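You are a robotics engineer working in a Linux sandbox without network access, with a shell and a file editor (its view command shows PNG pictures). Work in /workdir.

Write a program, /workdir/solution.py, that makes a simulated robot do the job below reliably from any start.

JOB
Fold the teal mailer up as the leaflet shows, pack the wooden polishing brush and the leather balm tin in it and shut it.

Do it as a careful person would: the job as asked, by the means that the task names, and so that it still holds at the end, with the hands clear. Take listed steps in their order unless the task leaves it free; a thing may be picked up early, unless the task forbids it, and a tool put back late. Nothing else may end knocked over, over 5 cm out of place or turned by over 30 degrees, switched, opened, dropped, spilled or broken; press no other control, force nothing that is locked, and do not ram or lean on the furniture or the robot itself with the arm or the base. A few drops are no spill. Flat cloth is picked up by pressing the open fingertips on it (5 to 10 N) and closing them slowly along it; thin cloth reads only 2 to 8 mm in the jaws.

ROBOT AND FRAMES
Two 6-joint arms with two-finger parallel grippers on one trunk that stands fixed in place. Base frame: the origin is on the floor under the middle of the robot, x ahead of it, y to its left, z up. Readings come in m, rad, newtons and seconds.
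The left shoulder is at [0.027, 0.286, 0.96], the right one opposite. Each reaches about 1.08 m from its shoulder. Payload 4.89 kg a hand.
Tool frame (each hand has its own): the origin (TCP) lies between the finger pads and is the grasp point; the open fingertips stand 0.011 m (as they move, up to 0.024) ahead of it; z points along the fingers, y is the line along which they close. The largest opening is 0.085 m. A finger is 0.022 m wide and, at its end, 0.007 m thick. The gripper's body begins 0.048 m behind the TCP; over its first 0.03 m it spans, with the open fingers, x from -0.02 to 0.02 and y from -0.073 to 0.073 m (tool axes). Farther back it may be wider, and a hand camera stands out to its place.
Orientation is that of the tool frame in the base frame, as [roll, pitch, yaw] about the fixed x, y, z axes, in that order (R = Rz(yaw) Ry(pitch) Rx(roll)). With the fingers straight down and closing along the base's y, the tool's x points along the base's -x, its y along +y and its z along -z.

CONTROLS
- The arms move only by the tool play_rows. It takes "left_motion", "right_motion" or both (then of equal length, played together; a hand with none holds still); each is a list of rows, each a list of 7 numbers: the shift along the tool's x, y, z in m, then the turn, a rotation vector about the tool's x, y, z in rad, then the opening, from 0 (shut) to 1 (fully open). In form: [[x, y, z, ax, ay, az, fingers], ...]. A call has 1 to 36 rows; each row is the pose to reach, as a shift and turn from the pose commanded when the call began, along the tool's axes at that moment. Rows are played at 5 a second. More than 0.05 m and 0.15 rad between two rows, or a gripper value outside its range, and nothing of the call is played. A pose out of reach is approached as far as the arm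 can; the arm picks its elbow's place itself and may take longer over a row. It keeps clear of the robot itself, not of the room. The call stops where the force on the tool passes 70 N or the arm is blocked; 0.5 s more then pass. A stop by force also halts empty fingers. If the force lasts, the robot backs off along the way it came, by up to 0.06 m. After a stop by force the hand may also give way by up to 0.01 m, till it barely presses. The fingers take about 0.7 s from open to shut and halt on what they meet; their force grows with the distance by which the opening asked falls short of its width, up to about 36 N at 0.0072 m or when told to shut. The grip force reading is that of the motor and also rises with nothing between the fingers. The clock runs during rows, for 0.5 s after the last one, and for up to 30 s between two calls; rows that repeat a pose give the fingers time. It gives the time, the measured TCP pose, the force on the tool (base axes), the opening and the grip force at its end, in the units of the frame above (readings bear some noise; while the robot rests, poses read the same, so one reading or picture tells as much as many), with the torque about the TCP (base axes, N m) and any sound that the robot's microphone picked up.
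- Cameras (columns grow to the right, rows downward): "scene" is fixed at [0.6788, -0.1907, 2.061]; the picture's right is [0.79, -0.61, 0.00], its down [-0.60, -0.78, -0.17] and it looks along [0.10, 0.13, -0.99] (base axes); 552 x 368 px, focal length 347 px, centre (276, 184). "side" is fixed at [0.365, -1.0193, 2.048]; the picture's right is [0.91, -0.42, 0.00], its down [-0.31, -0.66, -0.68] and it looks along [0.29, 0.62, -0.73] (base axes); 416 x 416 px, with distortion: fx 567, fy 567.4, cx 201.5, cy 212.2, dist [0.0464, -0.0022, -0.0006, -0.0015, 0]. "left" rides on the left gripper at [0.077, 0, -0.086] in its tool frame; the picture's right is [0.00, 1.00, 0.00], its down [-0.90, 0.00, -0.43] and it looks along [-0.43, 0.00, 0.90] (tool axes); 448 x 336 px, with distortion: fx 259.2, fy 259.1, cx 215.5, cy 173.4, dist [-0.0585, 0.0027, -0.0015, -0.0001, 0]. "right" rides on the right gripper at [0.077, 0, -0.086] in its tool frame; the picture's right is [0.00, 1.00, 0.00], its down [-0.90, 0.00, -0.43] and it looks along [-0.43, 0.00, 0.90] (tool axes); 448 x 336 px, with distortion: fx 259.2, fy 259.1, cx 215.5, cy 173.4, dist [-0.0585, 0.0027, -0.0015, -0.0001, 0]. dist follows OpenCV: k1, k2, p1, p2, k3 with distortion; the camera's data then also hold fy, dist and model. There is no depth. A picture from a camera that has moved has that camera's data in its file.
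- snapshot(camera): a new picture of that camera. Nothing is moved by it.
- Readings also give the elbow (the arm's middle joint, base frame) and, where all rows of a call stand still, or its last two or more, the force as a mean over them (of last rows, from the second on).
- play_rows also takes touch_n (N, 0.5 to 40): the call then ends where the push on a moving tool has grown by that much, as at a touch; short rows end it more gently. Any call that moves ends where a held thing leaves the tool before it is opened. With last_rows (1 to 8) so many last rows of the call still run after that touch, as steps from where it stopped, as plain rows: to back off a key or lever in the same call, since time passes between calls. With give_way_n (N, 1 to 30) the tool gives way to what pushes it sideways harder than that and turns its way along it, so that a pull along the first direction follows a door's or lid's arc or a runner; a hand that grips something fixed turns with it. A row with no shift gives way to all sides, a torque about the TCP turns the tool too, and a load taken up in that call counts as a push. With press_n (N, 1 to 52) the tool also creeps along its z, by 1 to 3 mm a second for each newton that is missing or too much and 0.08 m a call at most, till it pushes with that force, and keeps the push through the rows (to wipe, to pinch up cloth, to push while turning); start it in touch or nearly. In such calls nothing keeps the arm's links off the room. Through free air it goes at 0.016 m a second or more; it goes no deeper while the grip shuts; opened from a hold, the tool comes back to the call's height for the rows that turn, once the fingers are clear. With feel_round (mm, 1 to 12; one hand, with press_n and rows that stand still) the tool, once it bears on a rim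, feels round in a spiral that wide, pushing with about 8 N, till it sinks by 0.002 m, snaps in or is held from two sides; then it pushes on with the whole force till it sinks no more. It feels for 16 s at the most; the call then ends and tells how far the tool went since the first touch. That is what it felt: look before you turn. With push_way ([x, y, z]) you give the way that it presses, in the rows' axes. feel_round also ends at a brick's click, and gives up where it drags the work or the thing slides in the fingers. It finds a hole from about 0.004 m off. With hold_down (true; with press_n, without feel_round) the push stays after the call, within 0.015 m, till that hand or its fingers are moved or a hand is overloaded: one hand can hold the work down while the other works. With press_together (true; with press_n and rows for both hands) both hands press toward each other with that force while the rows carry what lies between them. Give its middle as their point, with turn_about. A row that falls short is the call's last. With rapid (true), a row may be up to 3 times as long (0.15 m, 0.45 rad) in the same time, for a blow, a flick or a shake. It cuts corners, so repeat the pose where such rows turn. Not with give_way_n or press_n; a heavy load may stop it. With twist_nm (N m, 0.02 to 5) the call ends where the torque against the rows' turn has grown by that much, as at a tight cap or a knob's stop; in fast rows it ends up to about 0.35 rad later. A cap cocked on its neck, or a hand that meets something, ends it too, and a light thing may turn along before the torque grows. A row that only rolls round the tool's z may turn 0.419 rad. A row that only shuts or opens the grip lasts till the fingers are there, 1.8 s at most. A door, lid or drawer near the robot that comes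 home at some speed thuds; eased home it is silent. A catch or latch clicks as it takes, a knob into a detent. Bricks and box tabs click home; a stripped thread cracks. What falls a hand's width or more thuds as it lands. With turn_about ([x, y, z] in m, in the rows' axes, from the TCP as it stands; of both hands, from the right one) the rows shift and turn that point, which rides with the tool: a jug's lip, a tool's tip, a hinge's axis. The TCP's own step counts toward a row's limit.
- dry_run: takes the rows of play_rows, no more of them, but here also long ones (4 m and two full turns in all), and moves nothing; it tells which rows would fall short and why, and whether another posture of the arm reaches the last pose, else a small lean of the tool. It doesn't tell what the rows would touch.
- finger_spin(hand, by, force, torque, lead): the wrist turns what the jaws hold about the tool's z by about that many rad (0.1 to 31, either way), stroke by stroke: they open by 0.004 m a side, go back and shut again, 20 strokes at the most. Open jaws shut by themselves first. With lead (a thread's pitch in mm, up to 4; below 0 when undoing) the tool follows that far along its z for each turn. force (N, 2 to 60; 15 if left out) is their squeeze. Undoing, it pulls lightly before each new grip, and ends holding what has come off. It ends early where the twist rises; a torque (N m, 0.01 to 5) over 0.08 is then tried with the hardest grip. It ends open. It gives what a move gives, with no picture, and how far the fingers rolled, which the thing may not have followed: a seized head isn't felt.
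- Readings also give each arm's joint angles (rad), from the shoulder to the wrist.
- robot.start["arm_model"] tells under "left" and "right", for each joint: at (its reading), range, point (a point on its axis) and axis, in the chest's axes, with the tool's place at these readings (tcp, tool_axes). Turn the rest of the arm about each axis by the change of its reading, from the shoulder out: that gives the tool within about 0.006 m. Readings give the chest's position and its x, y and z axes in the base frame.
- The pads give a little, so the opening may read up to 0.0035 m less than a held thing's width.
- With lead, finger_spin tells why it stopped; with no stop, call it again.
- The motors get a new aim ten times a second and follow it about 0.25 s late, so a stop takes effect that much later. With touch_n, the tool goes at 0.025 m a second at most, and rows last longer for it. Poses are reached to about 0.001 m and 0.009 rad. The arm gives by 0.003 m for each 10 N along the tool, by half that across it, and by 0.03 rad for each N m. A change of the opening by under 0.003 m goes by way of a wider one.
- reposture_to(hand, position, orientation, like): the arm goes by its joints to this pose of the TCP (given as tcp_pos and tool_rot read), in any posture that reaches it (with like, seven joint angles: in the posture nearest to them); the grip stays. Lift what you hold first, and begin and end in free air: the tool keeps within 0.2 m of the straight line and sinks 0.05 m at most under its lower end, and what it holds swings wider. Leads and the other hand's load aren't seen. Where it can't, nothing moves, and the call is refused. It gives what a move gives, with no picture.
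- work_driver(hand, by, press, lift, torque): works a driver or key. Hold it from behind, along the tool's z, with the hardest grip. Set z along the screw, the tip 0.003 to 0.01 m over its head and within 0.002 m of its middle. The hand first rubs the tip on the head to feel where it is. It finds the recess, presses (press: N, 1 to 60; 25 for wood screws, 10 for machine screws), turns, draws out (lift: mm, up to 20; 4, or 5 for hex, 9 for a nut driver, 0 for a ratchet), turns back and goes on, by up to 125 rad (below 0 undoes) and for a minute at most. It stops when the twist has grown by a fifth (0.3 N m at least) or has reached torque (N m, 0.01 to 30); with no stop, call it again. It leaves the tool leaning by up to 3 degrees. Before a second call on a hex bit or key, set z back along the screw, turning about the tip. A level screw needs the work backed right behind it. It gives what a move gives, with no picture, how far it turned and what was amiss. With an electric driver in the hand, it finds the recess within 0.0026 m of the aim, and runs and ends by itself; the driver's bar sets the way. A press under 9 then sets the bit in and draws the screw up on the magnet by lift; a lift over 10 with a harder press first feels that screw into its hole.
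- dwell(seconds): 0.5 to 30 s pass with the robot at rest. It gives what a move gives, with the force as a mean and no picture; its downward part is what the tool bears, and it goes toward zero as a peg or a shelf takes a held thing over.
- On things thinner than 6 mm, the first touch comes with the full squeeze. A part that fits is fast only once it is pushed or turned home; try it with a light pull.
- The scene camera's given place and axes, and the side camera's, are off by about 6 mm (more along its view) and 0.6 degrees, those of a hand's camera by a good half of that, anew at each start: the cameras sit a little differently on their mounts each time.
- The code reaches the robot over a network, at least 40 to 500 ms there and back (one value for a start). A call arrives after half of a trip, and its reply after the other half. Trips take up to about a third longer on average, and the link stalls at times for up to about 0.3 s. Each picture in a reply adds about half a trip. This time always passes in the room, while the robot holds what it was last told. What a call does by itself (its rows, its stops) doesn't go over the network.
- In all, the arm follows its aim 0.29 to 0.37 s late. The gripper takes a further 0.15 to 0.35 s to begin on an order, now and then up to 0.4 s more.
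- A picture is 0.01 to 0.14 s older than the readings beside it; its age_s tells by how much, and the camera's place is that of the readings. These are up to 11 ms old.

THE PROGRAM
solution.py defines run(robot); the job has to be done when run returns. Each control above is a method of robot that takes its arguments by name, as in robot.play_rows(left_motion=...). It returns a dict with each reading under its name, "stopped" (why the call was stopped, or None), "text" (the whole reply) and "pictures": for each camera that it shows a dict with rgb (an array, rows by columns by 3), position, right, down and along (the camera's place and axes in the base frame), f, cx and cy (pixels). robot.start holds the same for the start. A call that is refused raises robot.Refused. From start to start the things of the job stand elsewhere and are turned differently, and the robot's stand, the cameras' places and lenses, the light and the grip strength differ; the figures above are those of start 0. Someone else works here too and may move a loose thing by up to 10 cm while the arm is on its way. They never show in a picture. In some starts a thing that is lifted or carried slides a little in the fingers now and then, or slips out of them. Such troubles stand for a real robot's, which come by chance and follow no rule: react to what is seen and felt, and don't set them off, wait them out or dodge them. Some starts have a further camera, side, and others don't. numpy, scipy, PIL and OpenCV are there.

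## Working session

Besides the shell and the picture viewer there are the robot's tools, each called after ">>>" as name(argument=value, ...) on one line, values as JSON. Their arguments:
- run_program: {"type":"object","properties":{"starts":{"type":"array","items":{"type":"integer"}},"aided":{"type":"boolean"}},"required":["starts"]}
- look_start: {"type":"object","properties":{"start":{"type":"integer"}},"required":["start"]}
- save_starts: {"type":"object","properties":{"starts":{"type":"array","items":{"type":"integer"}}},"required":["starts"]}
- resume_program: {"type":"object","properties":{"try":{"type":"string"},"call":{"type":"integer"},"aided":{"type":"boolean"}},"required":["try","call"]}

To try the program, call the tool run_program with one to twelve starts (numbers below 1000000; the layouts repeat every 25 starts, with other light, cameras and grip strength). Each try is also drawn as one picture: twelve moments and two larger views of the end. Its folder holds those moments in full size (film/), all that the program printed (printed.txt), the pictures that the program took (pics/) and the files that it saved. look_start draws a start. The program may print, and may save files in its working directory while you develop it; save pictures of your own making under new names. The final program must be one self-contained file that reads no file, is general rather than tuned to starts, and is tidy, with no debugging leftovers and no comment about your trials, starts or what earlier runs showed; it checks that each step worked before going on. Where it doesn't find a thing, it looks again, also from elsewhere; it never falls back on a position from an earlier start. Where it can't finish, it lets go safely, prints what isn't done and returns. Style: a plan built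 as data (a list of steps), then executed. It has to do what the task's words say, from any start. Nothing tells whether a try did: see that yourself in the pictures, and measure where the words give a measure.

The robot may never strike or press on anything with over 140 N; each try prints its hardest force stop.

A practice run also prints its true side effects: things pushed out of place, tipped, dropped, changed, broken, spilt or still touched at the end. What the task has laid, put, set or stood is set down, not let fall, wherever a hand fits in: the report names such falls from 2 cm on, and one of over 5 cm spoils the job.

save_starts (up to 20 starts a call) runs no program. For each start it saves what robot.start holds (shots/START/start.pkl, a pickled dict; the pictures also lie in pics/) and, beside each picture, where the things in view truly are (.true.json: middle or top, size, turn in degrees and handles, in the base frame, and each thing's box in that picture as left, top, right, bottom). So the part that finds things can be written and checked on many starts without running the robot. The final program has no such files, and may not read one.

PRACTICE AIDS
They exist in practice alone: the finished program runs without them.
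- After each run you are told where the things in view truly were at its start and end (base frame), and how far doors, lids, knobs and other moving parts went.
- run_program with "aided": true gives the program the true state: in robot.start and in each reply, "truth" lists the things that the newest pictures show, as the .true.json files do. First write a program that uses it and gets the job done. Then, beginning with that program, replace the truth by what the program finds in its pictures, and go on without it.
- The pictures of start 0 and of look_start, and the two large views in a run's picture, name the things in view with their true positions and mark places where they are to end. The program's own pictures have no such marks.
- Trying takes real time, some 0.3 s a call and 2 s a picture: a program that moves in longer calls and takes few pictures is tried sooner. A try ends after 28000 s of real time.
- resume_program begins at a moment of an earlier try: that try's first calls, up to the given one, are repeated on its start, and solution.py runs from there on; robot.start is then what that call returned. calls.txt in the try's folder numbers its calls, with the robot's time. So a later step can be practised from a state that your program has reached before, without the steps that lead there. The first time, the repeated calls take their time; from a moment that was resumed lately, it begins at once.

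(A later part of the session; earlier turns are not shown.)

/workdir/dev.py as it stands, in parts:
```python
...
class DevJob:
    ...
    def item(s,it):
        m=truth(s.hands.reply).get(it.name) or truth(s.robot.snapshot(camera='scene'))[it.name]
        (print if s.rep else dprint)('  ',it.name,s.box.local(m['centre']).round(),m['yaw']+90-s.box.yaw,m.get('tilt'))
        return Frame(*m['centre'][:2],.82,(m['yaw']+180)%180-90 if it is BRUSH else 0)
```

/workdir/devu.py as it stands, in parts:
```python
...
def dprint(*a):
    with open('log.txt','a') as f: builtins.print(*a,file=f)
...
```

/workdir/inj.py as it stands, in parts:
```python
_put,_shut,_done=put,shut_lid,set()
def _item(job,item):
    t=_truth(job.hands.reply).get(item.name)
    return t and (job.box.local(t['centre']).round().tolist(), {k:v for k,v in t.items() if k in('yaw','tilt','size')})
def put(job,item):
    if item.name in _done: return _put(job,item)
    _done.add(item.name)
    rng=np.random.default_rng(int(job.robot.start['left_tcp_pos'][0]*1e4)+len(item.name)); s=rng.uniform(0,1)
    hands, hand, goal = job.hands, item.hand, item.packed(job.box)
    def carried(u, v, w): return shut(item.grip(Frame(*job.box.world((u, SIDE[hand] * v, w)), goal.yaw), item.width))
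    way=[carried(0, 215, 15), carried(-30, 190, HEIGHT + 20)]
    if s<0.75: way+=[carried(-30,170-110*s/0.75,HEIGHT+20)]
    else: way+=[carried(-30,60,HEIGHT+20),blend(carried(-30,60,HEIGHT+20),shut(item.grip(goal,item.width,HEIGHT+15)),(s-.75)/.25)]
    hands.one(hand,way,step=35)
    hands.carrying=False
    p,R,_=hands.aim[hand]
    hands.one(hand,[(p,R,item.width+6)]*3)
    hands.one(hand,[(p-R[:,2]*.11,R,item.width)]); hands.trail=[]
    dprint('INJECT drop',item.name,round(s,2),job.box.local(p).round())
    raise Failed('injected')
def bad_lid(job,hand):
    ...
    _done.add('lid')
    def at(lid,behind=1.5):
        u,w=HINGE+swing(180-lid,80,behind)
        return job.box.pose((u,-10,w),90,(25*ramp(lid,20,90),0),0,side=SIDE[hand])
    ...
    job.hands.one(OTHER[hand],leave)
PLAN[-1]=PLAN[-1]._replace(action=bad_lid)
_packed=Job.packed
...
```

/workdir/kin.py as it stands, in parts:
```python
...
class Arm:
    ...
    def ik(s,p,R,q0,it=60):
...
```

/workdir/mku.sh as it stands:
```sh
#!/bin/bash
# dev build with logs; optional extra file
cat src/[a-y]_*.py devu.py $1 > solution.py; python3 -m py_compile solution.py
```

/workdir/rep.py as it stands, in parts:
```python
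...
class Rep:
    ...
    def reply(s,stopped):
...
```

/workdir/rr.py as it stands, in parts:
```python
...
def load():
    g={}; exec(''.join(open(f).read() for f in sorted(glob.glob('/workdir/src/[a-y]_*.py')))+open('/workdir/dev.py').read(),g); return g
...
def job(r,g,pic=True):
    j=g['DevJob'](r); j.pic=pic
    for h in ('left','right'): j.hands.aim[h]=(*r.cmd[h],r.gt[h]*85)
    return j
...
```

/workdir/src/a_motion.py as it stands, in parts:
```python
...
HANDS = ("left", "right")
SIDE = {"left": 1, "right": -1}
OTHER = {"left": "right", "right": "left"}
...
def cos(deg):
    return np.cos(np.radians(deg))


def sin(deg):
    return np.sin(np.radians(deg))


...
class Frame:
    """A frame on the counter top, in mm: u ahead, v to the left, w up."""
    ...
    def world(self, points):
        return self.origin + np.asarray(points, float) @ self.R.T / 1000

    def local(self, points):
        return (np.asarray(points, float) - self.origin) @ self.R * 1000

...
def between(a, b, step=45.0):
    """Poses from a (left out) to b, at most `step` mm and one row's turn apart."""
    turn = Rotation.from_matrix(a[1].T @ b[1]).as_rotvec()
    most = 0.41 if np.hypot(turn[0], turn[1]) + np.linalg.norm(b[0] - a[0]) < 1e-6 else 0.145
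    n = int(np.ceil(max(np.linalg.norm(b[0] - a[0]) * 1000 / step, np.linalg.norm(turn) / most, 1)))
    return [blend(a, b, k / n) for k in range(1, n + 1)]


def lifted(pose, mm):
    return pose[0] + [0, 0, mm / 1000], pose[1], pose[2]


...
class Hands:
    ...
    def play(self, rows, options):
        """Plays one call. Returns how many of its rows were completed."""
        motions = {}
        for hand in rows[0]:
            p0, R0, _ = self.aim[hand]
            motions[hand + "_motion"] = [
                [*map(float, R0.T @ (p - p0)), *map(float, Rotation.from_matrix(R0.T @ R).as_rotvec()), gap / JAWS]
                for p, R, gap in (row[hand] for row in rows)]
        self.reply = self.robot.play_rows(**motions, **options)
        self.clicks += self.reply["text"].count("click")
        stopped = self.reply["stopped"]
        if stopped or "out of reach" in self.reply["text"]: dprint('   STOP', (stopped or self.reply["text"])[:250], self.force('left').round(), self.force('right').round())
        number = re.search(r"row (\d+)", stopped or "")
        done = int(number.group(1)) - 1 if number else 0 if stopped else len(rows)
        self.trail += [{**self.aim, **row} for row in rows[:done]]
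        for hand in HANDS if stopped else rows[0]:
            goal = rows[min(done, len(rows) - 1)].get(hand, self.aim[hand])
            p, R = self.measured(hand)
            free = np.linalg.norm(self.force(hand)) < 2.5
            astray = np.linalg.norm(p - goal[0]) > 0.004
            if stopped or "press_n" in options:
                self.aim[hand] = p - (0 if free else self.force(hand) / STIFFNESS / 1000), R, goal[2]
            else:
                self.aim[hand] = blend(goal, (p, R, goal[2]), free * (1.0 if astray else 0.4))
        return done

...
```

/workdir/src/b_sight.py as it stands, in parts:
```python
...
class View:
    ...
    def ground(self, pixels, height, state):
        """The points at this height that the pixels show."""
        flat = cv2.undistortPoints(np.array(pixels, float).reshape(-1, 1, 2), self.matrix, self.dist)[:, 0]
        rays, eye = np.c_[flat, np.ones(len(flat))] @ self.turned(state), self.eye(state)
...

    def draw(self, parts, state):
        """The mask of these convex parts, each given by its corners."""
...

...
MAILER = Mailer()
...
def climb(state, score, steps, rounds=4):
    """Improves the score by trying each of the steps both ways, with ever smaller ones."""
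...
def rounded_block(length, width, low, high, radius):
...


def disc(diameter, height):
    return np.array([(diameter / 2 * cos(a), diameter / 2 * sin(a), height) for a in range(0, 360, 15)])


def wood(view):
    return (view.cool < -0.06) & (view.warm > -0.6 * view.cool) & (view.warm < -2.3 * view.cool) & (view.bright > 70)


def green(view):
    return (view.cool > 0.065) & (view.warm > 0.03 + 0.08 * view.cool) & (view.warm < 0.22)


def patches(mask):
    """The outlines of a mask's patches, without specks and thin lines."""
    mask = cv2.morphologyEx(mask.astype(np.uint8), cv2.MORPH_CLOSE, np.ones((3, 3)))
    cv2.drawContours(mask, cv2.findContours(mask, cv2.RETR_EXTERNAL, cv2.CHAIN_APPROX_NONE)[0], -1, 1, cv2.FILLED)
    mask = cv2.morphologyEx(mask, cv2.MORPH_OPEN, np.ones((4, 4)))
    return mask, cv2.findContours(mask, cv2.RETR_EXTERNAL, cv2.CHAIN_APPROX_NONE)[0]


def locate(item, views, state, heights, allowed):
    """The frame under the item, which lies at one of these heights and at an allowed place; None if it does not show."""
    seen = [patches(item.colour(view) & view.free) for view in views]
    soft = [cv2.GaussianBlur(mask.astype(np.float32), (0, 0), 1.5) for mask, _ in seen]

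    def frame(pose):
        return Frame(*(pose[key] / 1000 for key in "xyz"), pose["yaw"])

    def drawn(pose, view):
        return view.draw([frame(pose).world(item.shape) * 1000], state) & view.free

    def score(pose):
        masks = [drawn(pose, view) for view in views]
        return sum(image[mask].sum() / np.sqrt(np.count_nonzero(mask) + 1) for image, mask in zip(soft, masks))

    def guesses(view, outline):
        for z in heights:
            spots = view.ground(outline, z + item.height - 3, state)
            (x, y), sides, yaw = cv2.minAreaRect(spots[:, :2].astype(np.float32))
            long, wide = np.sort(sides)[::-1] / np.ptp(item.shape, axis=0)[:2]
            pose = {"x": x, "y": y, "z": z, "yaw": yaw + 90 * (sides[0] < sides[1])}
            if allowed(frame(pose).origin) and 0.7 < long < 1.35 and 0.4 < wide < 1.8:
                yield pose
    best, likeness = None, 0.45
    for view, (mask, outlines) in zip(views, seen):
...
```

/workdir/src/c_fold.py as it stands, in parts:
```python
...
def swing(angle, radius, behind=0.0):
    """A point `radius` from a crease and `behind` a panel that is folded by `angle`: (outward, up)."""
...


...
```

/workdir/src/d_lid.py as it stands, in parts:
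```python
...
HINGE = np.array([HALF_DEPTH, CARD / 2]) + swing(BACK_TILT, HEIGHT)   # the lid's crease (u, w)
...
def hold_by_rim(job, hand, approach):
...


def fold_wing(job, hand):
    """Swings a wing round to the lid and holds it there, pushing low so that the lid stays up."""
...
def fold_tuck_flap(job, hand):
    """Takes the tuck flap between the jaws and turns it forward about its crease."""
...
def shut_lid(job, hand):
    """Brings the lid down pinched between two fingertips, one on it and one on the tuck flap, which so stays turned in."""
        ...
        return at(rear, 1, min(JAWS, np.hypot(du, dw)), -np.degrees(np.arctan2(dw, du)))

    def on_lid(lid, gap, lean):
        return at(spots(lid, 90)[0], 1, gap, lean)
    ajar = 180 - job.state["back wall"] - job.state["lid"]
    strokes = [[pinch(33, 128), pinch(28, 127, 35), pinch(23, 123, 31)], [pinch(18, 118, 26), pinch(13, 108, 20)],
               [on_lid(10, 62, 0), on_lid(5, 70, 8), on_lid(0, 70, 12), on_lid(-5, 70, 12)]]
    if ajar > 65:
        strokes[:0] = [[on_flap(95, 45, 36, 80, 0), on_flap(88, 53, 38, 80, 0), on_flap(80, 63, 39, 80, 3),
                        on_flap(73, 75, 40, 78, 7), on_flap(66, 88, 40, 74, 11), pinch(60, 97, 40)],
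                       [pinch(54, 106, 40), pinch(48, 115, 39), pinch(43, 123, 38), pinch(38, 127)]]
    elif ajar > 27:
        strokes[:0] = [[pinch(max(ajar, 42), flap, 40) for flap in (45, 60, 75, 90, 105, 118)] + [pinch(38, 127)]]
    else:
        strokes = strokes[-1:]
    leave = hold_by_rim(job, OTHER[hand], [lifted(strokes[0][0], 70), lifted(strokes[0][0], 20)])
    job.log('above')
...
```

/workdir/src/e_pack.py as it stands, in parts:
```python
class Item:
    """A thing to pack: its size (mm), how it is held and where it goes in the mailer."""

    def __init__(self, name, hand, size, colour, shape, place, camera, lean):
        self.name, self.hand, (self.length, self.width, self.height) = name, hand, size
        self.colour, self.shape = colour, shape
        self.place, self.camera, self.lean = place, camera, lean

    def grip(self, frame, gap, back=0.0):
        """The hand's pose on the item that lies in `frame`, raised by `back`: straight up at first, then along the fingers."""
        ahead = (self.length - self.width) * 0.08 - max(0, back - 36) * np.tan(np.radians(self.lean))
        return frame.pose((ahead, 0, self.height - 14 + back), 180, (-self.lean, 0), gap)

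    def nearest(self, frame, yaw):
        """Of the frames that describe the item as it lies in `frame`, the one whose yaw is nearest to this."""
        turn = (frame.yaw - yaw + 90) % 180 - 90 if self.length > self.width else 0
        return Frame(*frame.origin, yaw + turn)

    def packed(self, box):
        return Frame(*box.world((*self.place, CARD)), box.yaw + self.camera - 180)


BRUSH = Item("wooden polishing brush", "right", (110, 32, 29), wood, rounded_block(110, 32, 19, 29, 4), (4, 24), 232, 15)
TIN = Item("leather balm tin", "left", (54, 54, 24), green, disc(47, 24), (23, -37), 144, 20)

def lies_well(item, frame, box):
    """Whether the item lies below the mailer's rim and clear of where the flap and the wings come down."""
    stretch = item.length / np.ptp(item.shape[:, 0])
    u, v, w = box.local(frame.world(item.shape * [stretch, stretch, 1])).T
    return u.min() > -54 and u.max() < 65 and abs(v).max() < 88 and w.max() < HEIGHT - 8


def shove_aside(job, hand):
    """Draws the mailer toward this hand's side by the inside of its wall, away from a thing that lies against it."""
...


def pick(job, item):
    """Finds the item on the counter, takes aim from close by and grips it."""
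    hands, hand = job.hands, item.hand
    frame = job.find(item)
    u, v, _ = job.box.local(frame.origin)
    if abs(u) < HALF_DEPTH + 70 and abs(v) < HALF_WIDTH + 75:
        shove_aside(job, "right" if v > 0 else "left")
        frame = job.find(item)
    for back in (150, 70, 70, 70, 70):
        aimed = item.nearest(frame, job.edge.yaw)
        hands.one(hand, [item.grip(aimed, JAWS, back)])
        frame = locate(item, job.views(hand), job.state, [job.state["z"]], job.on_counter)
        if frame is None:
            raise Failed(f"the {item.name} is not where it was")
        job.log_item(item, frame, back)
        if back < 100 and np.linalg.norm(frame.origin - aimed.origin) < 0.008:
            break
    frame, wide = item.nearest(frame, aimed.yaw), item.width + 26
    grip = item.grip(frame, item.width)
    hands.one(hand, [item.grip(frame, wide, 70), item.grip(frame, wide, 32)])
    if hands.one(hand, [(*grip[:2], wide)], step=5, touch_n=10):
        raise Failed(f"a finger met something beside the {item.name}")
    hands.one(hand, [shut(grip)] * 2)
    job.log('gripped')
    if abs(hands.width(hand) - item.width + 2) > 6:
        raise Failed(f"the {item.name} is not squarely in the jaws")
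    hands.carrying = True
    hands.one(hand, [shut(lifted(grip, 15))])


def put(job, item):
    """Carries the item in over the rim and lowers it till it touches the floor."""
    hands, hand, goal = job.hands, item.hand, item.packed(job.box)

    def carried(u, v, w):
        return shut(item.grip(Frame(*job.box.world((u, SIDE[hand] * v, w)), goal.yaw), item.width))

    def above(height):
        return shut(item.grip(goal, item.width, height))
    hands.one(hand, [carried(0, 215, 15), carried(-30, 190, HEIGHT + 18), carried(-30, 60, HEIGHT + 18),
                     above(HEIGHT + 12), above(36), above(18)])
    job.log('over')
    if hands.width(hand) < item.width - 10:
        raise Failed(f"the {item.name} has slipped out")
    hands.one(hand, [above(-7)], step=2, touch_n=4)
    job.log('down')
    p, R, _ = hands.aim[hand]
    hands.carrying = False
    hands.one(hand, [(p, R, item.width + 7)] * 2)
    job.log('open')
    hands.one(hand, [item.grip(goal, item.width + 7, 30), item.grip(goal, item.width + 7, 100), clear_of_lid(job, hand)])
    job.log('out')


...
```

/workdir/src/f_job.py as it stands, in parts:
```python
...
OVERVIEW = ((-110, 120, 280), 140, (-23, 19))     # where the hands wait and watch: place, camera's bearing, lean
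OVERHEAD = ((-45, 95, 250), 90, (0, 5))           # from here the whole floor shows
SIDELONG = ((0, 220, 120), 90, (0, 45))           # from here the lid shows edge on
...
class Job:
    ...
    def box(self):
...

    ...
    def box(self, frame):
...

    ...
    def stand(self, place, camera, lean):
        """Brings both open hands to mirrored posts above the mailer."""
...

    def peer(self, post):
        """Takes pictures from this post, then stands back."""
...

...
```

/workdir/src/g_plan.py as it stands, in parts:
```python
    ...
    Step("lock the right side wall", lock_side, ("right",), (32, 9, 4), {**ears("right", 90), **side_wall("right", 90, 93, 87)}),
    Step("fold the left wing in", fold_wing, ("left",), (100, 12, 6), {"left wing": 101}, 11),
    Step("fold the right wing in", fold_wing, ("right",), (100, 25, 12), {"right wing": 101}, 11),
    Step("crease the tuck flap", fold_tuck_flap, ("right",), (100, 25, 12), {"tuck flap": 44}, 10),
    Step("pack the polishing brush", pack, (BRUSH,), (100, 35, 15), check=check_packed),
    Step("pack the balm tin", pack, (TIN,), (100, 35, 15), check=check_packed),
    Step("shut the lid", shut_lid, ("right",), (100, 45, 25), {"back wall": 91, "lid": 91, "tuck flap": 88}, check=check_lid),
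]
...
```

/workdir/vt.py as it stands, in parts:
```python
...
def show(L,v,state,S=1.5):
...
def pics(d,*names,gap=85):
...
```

View /workdir/v/a.png

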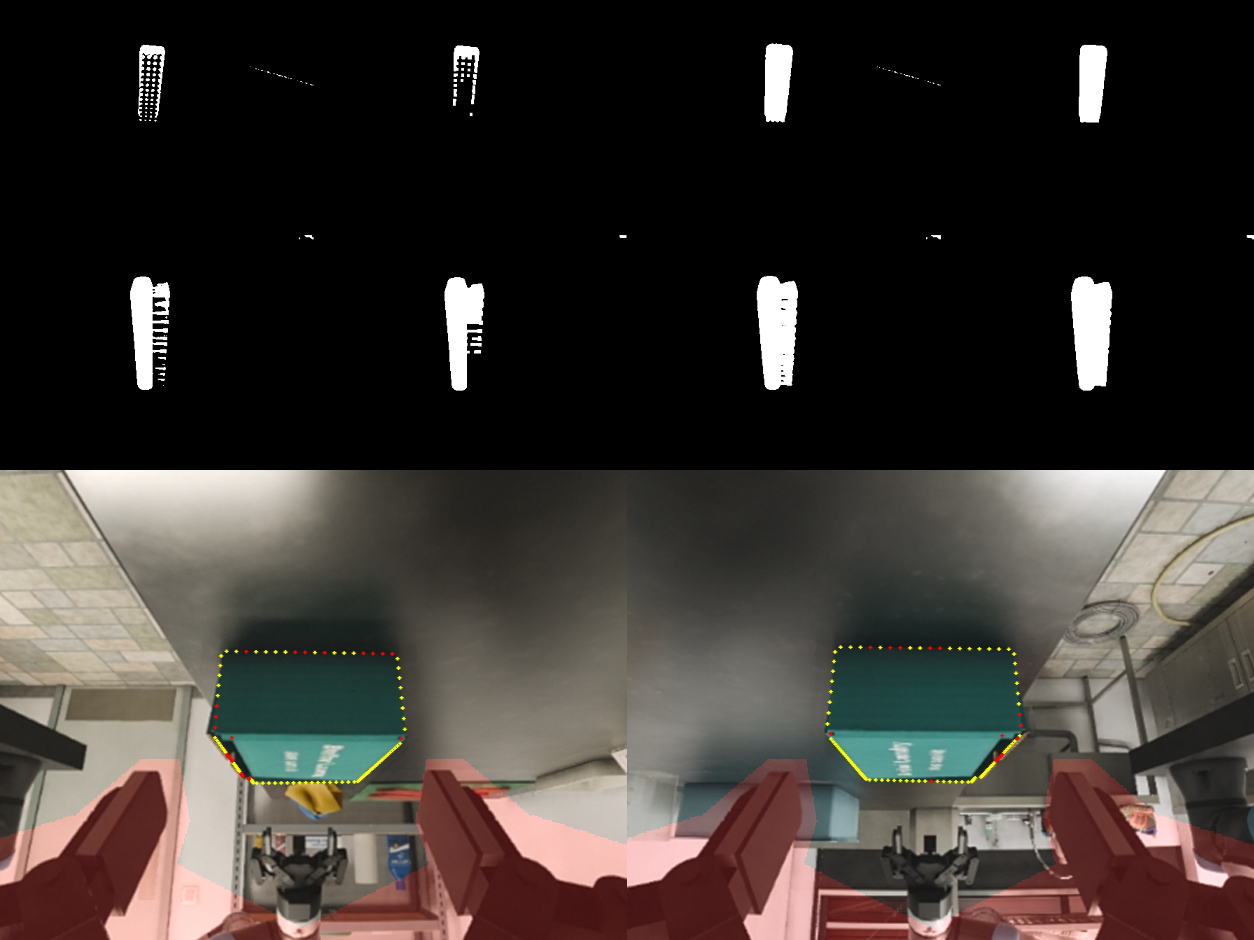

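```bash
cd /workdir; python3 - <<'E'
def sub(f,a,b):
    s=open(f).read(); assert s.count(a)==1,(f,a,s.count(a)); open(f,'w').write(s.replace(a,b))
def tail(f,a,b):
    s=open(f).read(); assert s.count(a)==1,(f,a); open(f,'w').write(s[:s.index(a)]+b)
tail('src/b_sight.py','def wood(','''def wood(view):
    return (view.cool < -0.06) & (view.warm > -0.6 * view.cool) & (view.warm < -2.3 * view.cool) & (view.bright > 70)


def wood_or_bristles(view):
    return (view.cool < -0.06) & (view.warm > -0.4 * view.cool) & (view.warm < -2.3 * view.cool) & (view.bright > 25)


def green(view):
    return (view.cool > 0.065) & (view.warm > 0.03 + 0.08 * view.cool) & (view.warm < 0.22)


def bare_metal(view):
    return (abs(view.cool) < 0.06) & (abs(view.warm) < 0.1) & (view.bright > 50)


def patches(mask):
    """A mask without small holes, specks and thin lines, and the outlines of its patches."""
    def outlines(image):
        return cv2.findContours(image, cv2.RETR_LIST, cv2.CHAIN_APPROX_NONE)[0]
    mask = cv2.morphologyEx(mask.astype(np.uint8), cv2.MORPH_CLOSE, np.ones((3, 3)))
    for outline in outlines(mask):
        if cv2.contourArea(outline) < 6000:
            cv2.drawContours(mask, [outline], 0, 1, cv2.FILLED)
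    mask = cv2.morphologyEx(mask, cv2.MORPH_OPEN, np.ones((4, 4)))
    return mask, outlines(mask)


def spot(colour, shape, views, state, heights, allowed):
    """The frame under a thing of this colour and shape, at one of these heights and an allowed place, or None."""
    seen = [patches(colour(view) & view.free) for view in views]
    soft = [cv2.GaussianBlur(mask.astype(np.float32), (0, 0), 1.5) for mask, _ in seen]

    def frame(pose):
        return Frame(*(pose[key] / 1000 for key in "xyz"), pose["yaw"])

    def drawn(pose, view):
        return view.draw([frame(pose).world(shape) * 1000], state) & view.free

    def score(pose):
        masks = [drawn(pose, view) for view in views]
        return sum(image[mask].sum() / np.sqrt(np.count_nonzero(mask) + 1) for image, mask in zip(soft, masks))

    def guesses(view, outline):
        for z in heights:
            spots = view.ground(outline, z + shape[:, 2].max() - 3, state)
            (x, y), sides, yaw = cv2.minAreaRect(spots[:, :2].astype(np.float32))
            long, wide = np.sort(sides)[::-1] / np.ptp(shape, axis=0)[:2]
            pose = {"x": x, "y": y, "z": z, "yaw": yaw + 90 * (sides[0] < sides[1])}
            if allowed(frame(pose).origin) and 0.7 < long < 1.35 and 0.4 < wide < 1.8:
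                yield pose
    best, likeness = None, 0.45
    for view, (mask, outlines) in zip(views, seen):
        for outline in outlines:
            pose = max(guesses(view, outline), key=score, default=None)
            if pose:
                pose = climb(pose, score, {"x": 4, "y": 4, "yaw": 4})
                patch, model = cv2.drawContours(np.zeros_like(mask), [outline], 0, 1, cv2.FILLED) & mask > 0, drawn(pose, view)
                common = np.count_nonzero(patch & model) / (np.count_nonzero(patch | model) + 1)
                if common > likeness:
                    best, likeness = frame(pose), common
    return best
''')
sub('src/e_pack.py','''    def __init__(self, name, hand, size, colour, shape, place, camera, lean):
        self.name, self.hand, (self.length, self.width, self.height) = name, hand, size
        self.colour, self.shape = colour, shape
        self.place, self.camera, self.lean = place, camera, lean
''','''    def __init__(self, name, hand, upright, tumbled, place, camera, lean):
        self.name, self.hand, self.looks, self.body = name, hand, (upright, tumbled), tumbled[1]
        self.length, self.width, self.height = np.ptp(self.body, axis=0)
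        self.place, self.camera, self.lean = place, camera, lean

    def locate(self, *where):
        """The frame under the item, upright or else tumbled; None if it does not show."""
        return next(filter(None, (spot(*look, *where) for look in self.looks)), None)
''')
sub('src/e_pack.py','''"""A thing to pack: its size (mm), how it is held and where it goes in the mailer."""''','''"""A thing to pack: its colour and shape when upright and when tumbled, where it goes in the mailer and how it is held."""''')
sub('src/e_pack.py','''BRUSH = Item("wooden polishing brush", "right", (110, 32, 29), wood, rounded_block(110, 32, 19, 29, 4), (4, 24), 232, 15)
TIN = Item("leather balm tin", "left", (54, 54, 24), green, disc(47, 24), (23, -37), 144, 20)''','''BRUSH = Item("wooden polishing brush", "right", (wood, rounded_block(110, 32, 19, 29, 4)),
             (wood_or_bristles, rounded_block(110, 32, 0, 29, 4)), (4, 24), 232, 15)
TIN = Item("leather balm tin", "left", (green, cylinder(47, 24, 24)), (bare_metal, cylinder(54, 0, 24)), (23, -37), 144, 20)''')
sub('src/b_sight.py','''def disc(diameter, height):
    return np.array([(diameter / 2 * cos(a), diameter / 2 * sin(a), height) for a in range(0, 360, 15)])''','''def cylinder(diameter, low, high):
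    return np.array([(diameter / 2 * cos(a), diameter / 2 * sin(a), w) for a in range(0, 360, 15) for w in (low, high)])''')
sub('src/e_pack.py','''    stretch = item.length / np.ptp(item.shape[:, 0])
    u, v, w = box.local(frame.world(item.shape * [stretch, stretch, 1])).T''','''    u, v, w = box.local(frame.world(item.body)).T''')
sub('src/e_pack.py','locate(item, job.views','item.locate(job.views')
s=open('src/f_job.py').read().replace('locate(item, ','item.locate('); open('src/f_job.py','w').write(s)
E
grep -n "locate" src/*.py | cut -c1-170
cat > t30.py <<'E'
from vt import *
import os
def last_state(d): return pickle.load(open(sorted(glob.glob(d+'/state*.pkl'))[-1],'rb'))['state']
def go(s,names,it,inside):
    d=f'runs/034_start{s}'; st=last_state(d); box=Frame(st['x']/1e3,st['y']/1e3,st['z']/1e3,st['yaw'])
    ov=lambda p:(lambda u,v,w:abs(u)<63.5 and abs(v)<103)(*box.local(p))
    vs=pics(d,*names)
    al=ov if inside else (lambda p: not ov(p) and .6<p[0]<1.08 and abs(p[1])<.6)
    t=time.time()
    r=[spot(*l,vs,st,st['z']+np.arange(3,68,10) if inside else [st['z']],al) for l in it.looks]
    print(s,names,it.name[:6],[f and (box.local(f.origin).round().tolist(),round(f.yaw-box.yaw)) for f in r],round(time.time()-t,1))
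go(7,('298_left','299_right'),TIN,1); go(7,('298_left','299_right'),BRUSH,1)
go(7,('286_scene',),TIN,0)
for n in('288_left','290_left','292_left','294_left'): go(7,(n,),TIN,0)
go(12,('225_right',),BRUSH,0); go(12,('223_scene',),BRUSH,0); go(12,('223_scene',),TIN,0)
go(19,('246_right',),BRUSH,0); go(21,('229_right',),BRUSH,0); go(21,('227_scene',),BRUSH,0)
go(9,('241_left','242_right'),BRUSH,1); go(0,('241_left','242_right'),BRUSH,1)
for s in (12,19,21):
    fs=sorted(f[:-4] for f in os.listdir(f'runs/034_start{s}/pics') if f.endswith('png'))[-2:]
    go(s,fs,TIN,1); go(s,fs,BRUSH,1)
E
python3 t30.py
```

```text
src/e_pack.py:11:    def locate(self, *where):
src/e_pack.py:58:        frame = item.locate(job.views(hand), job.state, [job.state["z"]], job.on_counter)
src/f_job.py:83:        return item.locate(self.sights, self.state, self.state["z"] + np.arange(CARD, HEIGHT + 5, 10), self.over_floor)
src/f_job.py:87:        frame = item.locate(self.views("scene"), self.state, [self.state["z"]], self.on_counter)
src/f_job.py:92:                frame = item.locate(self.views(item.hand), self.state, [self.state["z"]], self.on_counter)
7 ('298_left', '299_right') leathe [None, ([-26.0, 50.0, 13.0], -4)] 0.2
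7 ('298_left', '299_right') wooden [([-1.0, 19.0, 3.0], 51), ([1.0, 14.0, 3.0], 52)] 0.2
7 ('286_scene',) leathe [None, ([279.0, -103.0, 0.0], 146)] 0.0
7 ('288_left',) leathe [None, None] 0.0
7 ('290_left',) leathe [None, None] 0.0
7 ('292_left',) leathe [None, None] 0.0
7 ('294_left',) leathe [None, None] 0.0
12 ('225_right',) wooden [None, ([10.0, -187.0, 0.0], 10)] 0.0
12 ('223_scene',) wooden [([3.0, -185.0, 0.0], 14), ([7.0, -187.0, 0.0], 10)] 0.1
12 ('223_scene',) leathe [([134.0, 310.0, 0.0], 8), None] 0.0
19 ('246_right',) wooden [([37.0, -151.0, 0.0], 10), ([40.0, -150.0, 0.0], 11)] 0.1
21 ('229_right',) wooden [None, None] 0.0
21 ('227_scene',) wooden [([-9.0, -154.0, 0.0], 146), ([-1.0, -156.0, 0.0], 156)] 0.1
9 ('241_left', '242_right') wooden [([-40.0, -47.0, 63.0], 62), ([-40.0, -61.0, 53.0], 60)] 0.3
0 ('241_left', '242_right') wooden [([-47.0, -36.0, 53.0], 87), ([-49.0, -47.0, 43.0], 86)] 0.2
12 ['228_left', '229_right'] leathe [None, None] 0.0
12 ['228_left', '229_right'] wooden [None, None] 0.1
19 ['252_left', '253_right'] leathe [None, None] 0.0
19 ['252_left', '253_right'] wooden [None, None] 0.0
21 ['233_left', '234_right'] leathe [None, None] 0.0
21 ['233_left', '234_right'] wooden [None, None] 0.0
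```

```bash
cd /workdir; python3 - <<'E'
def sub(f,a,b):
    s=open(f).read(); assert s.count(a)==1,(f,a,s.count(a)); open(f,'w').write(s.replace(a,b))
sub('src/f_job.py','''item.locate(self.views("scene"), self.state''','''spot(*item.looks[0], self.views("scene"), self.state''')
E
cat > t31.py <<'E'
from rr import load
g=load(); globals().update({k:v for k,v in g.items() if not k.startswith('__')})
import kin,sys
A=kin.load()
class H:
    def __init__(s,box):
        s.aim={h:box.pose(*OVERVIEW,85,side=SIDE[h]) for h in HANDS}
        s.q={h:A[h].ik(*s.aim[h][:2],A[h].at,200)[0] for h in HANDS}; s.worst=[0,9]; s.trail=[]
    def move(s,left=None,right=None,**o):
        for h,ps in zip(HANDS,(left,right)):
            for b in ps or []:
                for p in between(s.aim[h],b):
                    s.q[h],e=A[h].ik(p[0],p[1],s.q[h]); s.worst=[max(s.worst[0],e),min(s.worst[1],s.q[h][3])]
                s.aim[h]=b
        return 'touch_n' in o and o['touch_n']==3
    def one(s,h,p,**o): return s.move(**{h:p},**o)
    def wait(s,t):pass
    def bear(s,*a):pass
    def width(s,h): return 60
class J(Job):
    def __init__(s,x,y,yaw):
        s.state={**dict.fromkeys(MAILER.names,0.),'x':x,'y':y,'z':820.,'yaw':yaw,'back wall':86}; s.hands=H(s.box)
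    def log(s,*a):pass
    def views(s,*a): return []
    def look(s,*a): s.stand(*OVERVIEW)
for x,y,yaw in ((675,-45,0),(700,-45,0),(740,-45,0),(740,-125,12),(740,35,-12),(740,35,12),(740,-125,-12)):
    out=[]
    for name,f in (('lw',lambda j:fold_wing(j,'left')),('rw',lambda j:fold_wing(j,'right')),('flap',lambda j:fold_tuck_flap(j,'right')),('pB',lambda j:put(j,BRUSH)),('pT',lambda j:put(j,TIN)),
        ('lid',lambda j:shut_lid(j,'right')),('over',lambda j:j.peer(OVERHEAD)),('side',lambda j:j.peer(SIDELONG)),('shove',lambda j:shove_aside(j,'left'))):
        j=J(x,y,yaw); f(j); out.append(f'{name} {j.hands.worst[0]*1000:.0f}/{j.hands.worst[1]:.2f}')
    print(x,y,yaw,' '.join(out))
E
python3 t31.py
```

```text
675 -45 0 lw 0/1.08 rw 0/1.07 flap 0/0.79 pB 0/1.53 pT 0/1.39 lid 0/0.30 over 0/1.26 side 0/1.71 shove 0/1.49
700 -45 0 lw 0/0.95 rw 0/0.95 flap 0/0.66 pB 0/1.45 pT 0/1.31 lid 180/0.03 over 0/1.18 side 0/1.63 shove 0/1.42
740 -45 0 lw 0/0.72 rw 0/0.71 flap 0/0.34 pB 0/1.33 pT 0/1.18 lid 1018/0.03 over 0/1.04 side 0/1.50 shove 0/1.30
740 -125 12 lw 0/1.12 rw 929/0.03 flap 0/0.55 pB 0/1.43 pT 0/0.91 lid 981/0.03 over 0/0.84 side 0/1.45 shove 0/1.07
740 35 -12 lw 942/0.03 rw 0/1.19 flap 232/0.03 pB 0/1.16 pT 0/1.37 lid 1000/0.03 over 0/1.06 side 0/1.50 shove 0/1.44
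740 35 12 lw 0/1.19 rw 946/0.03 flap 961/0.03 pB 0/1.15 pT 0/1.34 lid 1044/0.36 over 0/1.06 side 0/1.50 shove 0/1.45
740 -125 -12 lw 954/0.03 rw 0/1.03 flap 0/0.69 pB 0/1.46 pT 0/0.96 lid 18/0.03 over 0/0.84 side 0/1.45 shove 0/1.11
```

```bash
cd /workdir; cat > t32.py <<'E'
exec(open('t31.py').read().split('for x,y,yaw in')[0])
j=J(675,-45,0); mv=H.move
def move(s,left=None,right=None,**o):
    for b in right or []:
        mv(s,right=[b]); print(j.box.local(b[0]).round(),round(s.q['right'][3],2),end=' | ')
    if left: mv(s,left=left)
    print()
H.move=move
shut_lid(j,'right')
E
python3 t32.py; grep -h "^edge" runs/03[34]_start*/log.txt | sort | sed -n '1p;$p'; grep -h "^edge" runs/03[34]_start*/log.txt | awk '{print $NF}' | sort -n | sed -n '1p;$p'
```

```text
[ 97.  10. 304.] 0.3 | [ 97.  10. 254.] 0.57 | 
[ 97.  10. 234.] 0.65 | [ 73.  10. 228.] 0.8 | [ 48.  10. 212.] 0.89 | [ 28.  10. 192.] 0.93 | [ 15.  10. 172.] 0.95 | [  5.  10. 155.] 0.84 | 
[ -3.  10. 148.] 1.08 | [ -9.  10. 141.] 1.25 | [-13.  10. 135.] 1.37 | [-17.  10. 129.] 1.46 | 
[-22.  10. 121.] 1.55 | [-26.  10. 115.] 1.6 | [-30.  10. 109.] 1.61 | 
[-33.  10. 103.] 1.6 | [-35.  10.  98.] 1.59 | 
[-38.  10.  97.] 1.44 | [-40.  10.  93.] 1.33 | [-39.  10.  89.] 1.27 | [-39.  10.  83.] 1.28 | 
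[-39.  10.  89.] 1.27 | [-39.  10. 169.] 1.15 | 
edge [0.59203941 0.         0.81988322] -0.25
edge [0.59348261 0.         0.82008322] 0.0
-0.25
0.25
```

```bash
cd /workdir; sed -i 's/on_flap(95, 45, 36, 80, 0), on_flap(88, 53, 38, 80, 0)/on_flap(95, 45, 36, 80, -14), on_flap(88, 53, 38, 80, -5)/' src/d_lid.py
sed -i 's/(100, 12, 6)/(78, 12, 6)/; s/(100, 25, 12)/(78, 25, 12)/; s/(100, 35, 15)/(78, 35, 15)/; s/(100, 45, 25)/(78, 30, 15)/' src/g_plan.py
sed -i 's/^for x,y,yaw in .*/for x,y,yaw in ((675,-45,0),(700,-45,0),(700,-125,12),(700,35,-12),(700,35,12),(700,-125,-12),(680,35,0)):/' t31.py; python3 t31.py; sed -n '/^PLAN/,$p' src/g_plan.py
```

```text
675 -45 0 lw 0/1.08 rw 0/1.07 flap 0/0.79 pB 0/1.53 pT 0/1.39 lid 0/0.80 over 0/1.26 side 0/1.71 shove 0/1.49
700 -45 0 lw 0/0.95 rw 0/0.95 flap 0/0.66 pB 0/1.45 pT 0/1.31 lid 0/0.68 over 0/1.18 side 0/1.63 shove 0/1.42
700 -125 12 lw 0/1.29 rw 0/0.25 flap 0/0.80 pB 0/1.56 pT 0/1.07 lid 0/0.88 over 0/1.00 side 0/1.59 shove 0/1.20
700 35 -12 lw 0/0.30 rw 0/1.35 flap 0/0.45 pB 0/1.30 pT 0/1.49 lid 0/0.32 over 0/1.20 side 0/1.64 shove 0/1.56
700 35 12 lw 0/1.35 rw 0/0.25 flap 18/0.03 pB 0/1.29 pT 0/1.47 lid 0/0.22 over 0/1.20 side 0/1.64 shove 0/1.56
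700 -125 -12 lw 40/0.03 rw 0/1.17 flap 0/0.90 pB 0/1.58 pT 0/1.11 lid 0/0.89 over 0/1.00 side 0/1.59 shove 0/1.24
680 35 0 lw 0/1.05 rw 0/1.05 flap 0/0.49 pB 0/1.36 pT 0/1.55 lid 0/0.47 over 0/1.26 side 0/1.70 shove 0/1.63
PLAN = [
    Step("find the mailer", survey),
    Step("raise the back wall", raise_back_wall, (), (66, 7, 4), {"back wall": 77}),
    Step("raise the front wall", raise_front_wall, (), (66, 25, 20), {"front wall": 79}),
    Step("fold the right ears in", fold_ears, ("right",), (66, 40, 22), ears("right", 80)),
    Step("fold the left ears in", fold_ears, ("left",), (66, 40, 22), ears("left", 80)),
    Step("crease the left side wall", crease_side, ("left",), (32, 4, 2), side_wall("left", 52, 20, 13)),
    Step("lock the left side wall", lock_side, ("left",), (32, 30, 10),
         {"front wall": 89, "back wall": 86, **ears("left", 90), **side_wall("left", 90, 93, 87)}),
    Step("lock the right side wall", lock_side, ("right",), (32, 9, 4), {**ears("right", 90), **side_wall("right", 90, 93, 87)}),
    Step("fold the left wing in", fold_wing, ("left",), (78, 12, 6), {"left wing": 101}, 11),
    Step("fold the right wing in", fold_wing, ("right",), (78, 25, 12), {"right wing": 101}, 11),
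    Step("crease the tuck flap", fold_tuck_flap, ("right",), (78, 25, 12), {"tuck flap": 44}, 10),
    Step("pack the polishing brush", pack, (BRUSH,), (78, 35, 15), check=check_packed),
    Step("pack the balm tin", pack, (TIN,), (78, 35, 15), check=check_packed),
    Step("shut the lid", shut_lid, ("right",), (78, 30, 15), {"back wall": 91, "lid": 91, "tuck flap": 88}, check=check_lid),
]
TRIES = 4


def shortfall(job, step):
    """What the last look shows to be missing from the step's result."""
    folds = [f"the {name} stands at {job.state[name]:.0f} degrees" for name, angle in step.result.items()
             if job.state[name] < angle - step.slack]
    return folds or (step.check(job, *step.arguments) if step.check else [])


def perform(job, step):
    """Does the step and checks it, several times if need be. True if it is done."""
    for _ in range(TRIES):
        troubles = []
        try:
            if step.station:
                bring(job, *step.station)
            step.action(job, *step.arguments)
        except (Failed, job.robot.Refused) as trouble:
            troubles.append(str(trouble))
            job.hands.retrace()
        if job.edge:
            job.look(step.result)
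            missing = shortfall(job, step)
            if not missing:
                return True
            troubles += missing
        print(f"Trying to {step.what}: {'; '.join(troubles)}.")
    return False


def run(robot):
    job, left_to_do = Job(robot), list(PLAN)
    try:
        while left_to_do and perform(job, left_to_do[0]):
            left_to_do.pop(0)
    except (Failed, robot.Refused) as trouble:
        print(f"Stopping: {trouble}.")
    if left_to_do:
        print("Not done: " + ", ".join(step.what for step in left_to_do) + ".")
    else:
        print("The mailer is folded, packed and shut.")
```

```bash
cd /workdir; sed -i 's/^TRIES = 4/TRIES = 5/' src/g_plan.py; python3 - <<'E'
s=open('inj.py').read()
a=s.index("    def at(lid,behind"); b=s.index("PLAN[-1]=")
s=s[:a]+'''    if int(job.robot.start['left_tcp_pos'][1]*1e4)%3==0:
        one=job.hands.one; n=[0]
        def cut(h,poses,**o):
            if h==hand:
                n[0]+=1
                if n[0]==5: poses=poses[:1]
            return one(h,poses,**o)
        mv=job.hands.move
        def mv2(left=None,right=None,**o):
            if n[0]>=5 and left and right: right=[lifted(job.hands.aim['right'],80)]
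            return mv(left,right,**o)
        job.hands.one=cut; job.hands.move=mv2
        try: _shut(job,hand)
        finally: del job.hands.one, job.hands.move
        job.log('INJECT ajar'); return
    def at(lid,behind=0):
        u,w=HINGE+swing(180-lid,108,behind+1.5+7*sin(lid))
        return job.box.pose((u,-10,w),90,(-5,0),0,side=SIDE[hand])
    leave=hold_by_rim(job,OTHER[hand],[lifted(at(95,15),110),at(95,15)])
    job.hands.one(hand,[at(a) for a in range(90,12,-8)])
    job.log('INJECT lid')
    job.hands.one(hand,[at(a) for a in range(20,70,10)]+[lifted(at(60),60)])
    job.hands.one(OTHER[hand],leave)
'''+s[b:]
s=s.replace("HEIGHT + 20","HEIGHT + 18").replace("HEIGHT+20","HEIGHT+18").replace("if k in('yaw','tilt','size')","if k in('yaw','tilt')")
open('inj.py','w').write(s)
s=open('src/a_motion.py').read()
s=s.replace('''dprint('   STOP', (stopped or self.reply["text"])[:250]''','''dprint('   STOP', (stopped or ' '.join(l for l in self.reply["text"].split('\\n') if 'reach' in l))[:200]''')
open('src/a_motion.py','w').write(s)
E
./mku.sh inj.py; python3 - <<'E'
import pickle
for s in (0,7,8,9,12,17,19,21):
    d=pickle.load(open(f'/workdir/shots/{s}/start.pkl','rb')); print(s,int(d['left_tcp_pos'][1]*1e4)%3,end='; ')
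E
```

```text
0 2; 7 1; 8 1; 9 2; 12 0; 17 0; 19 2; 21 1; 
```

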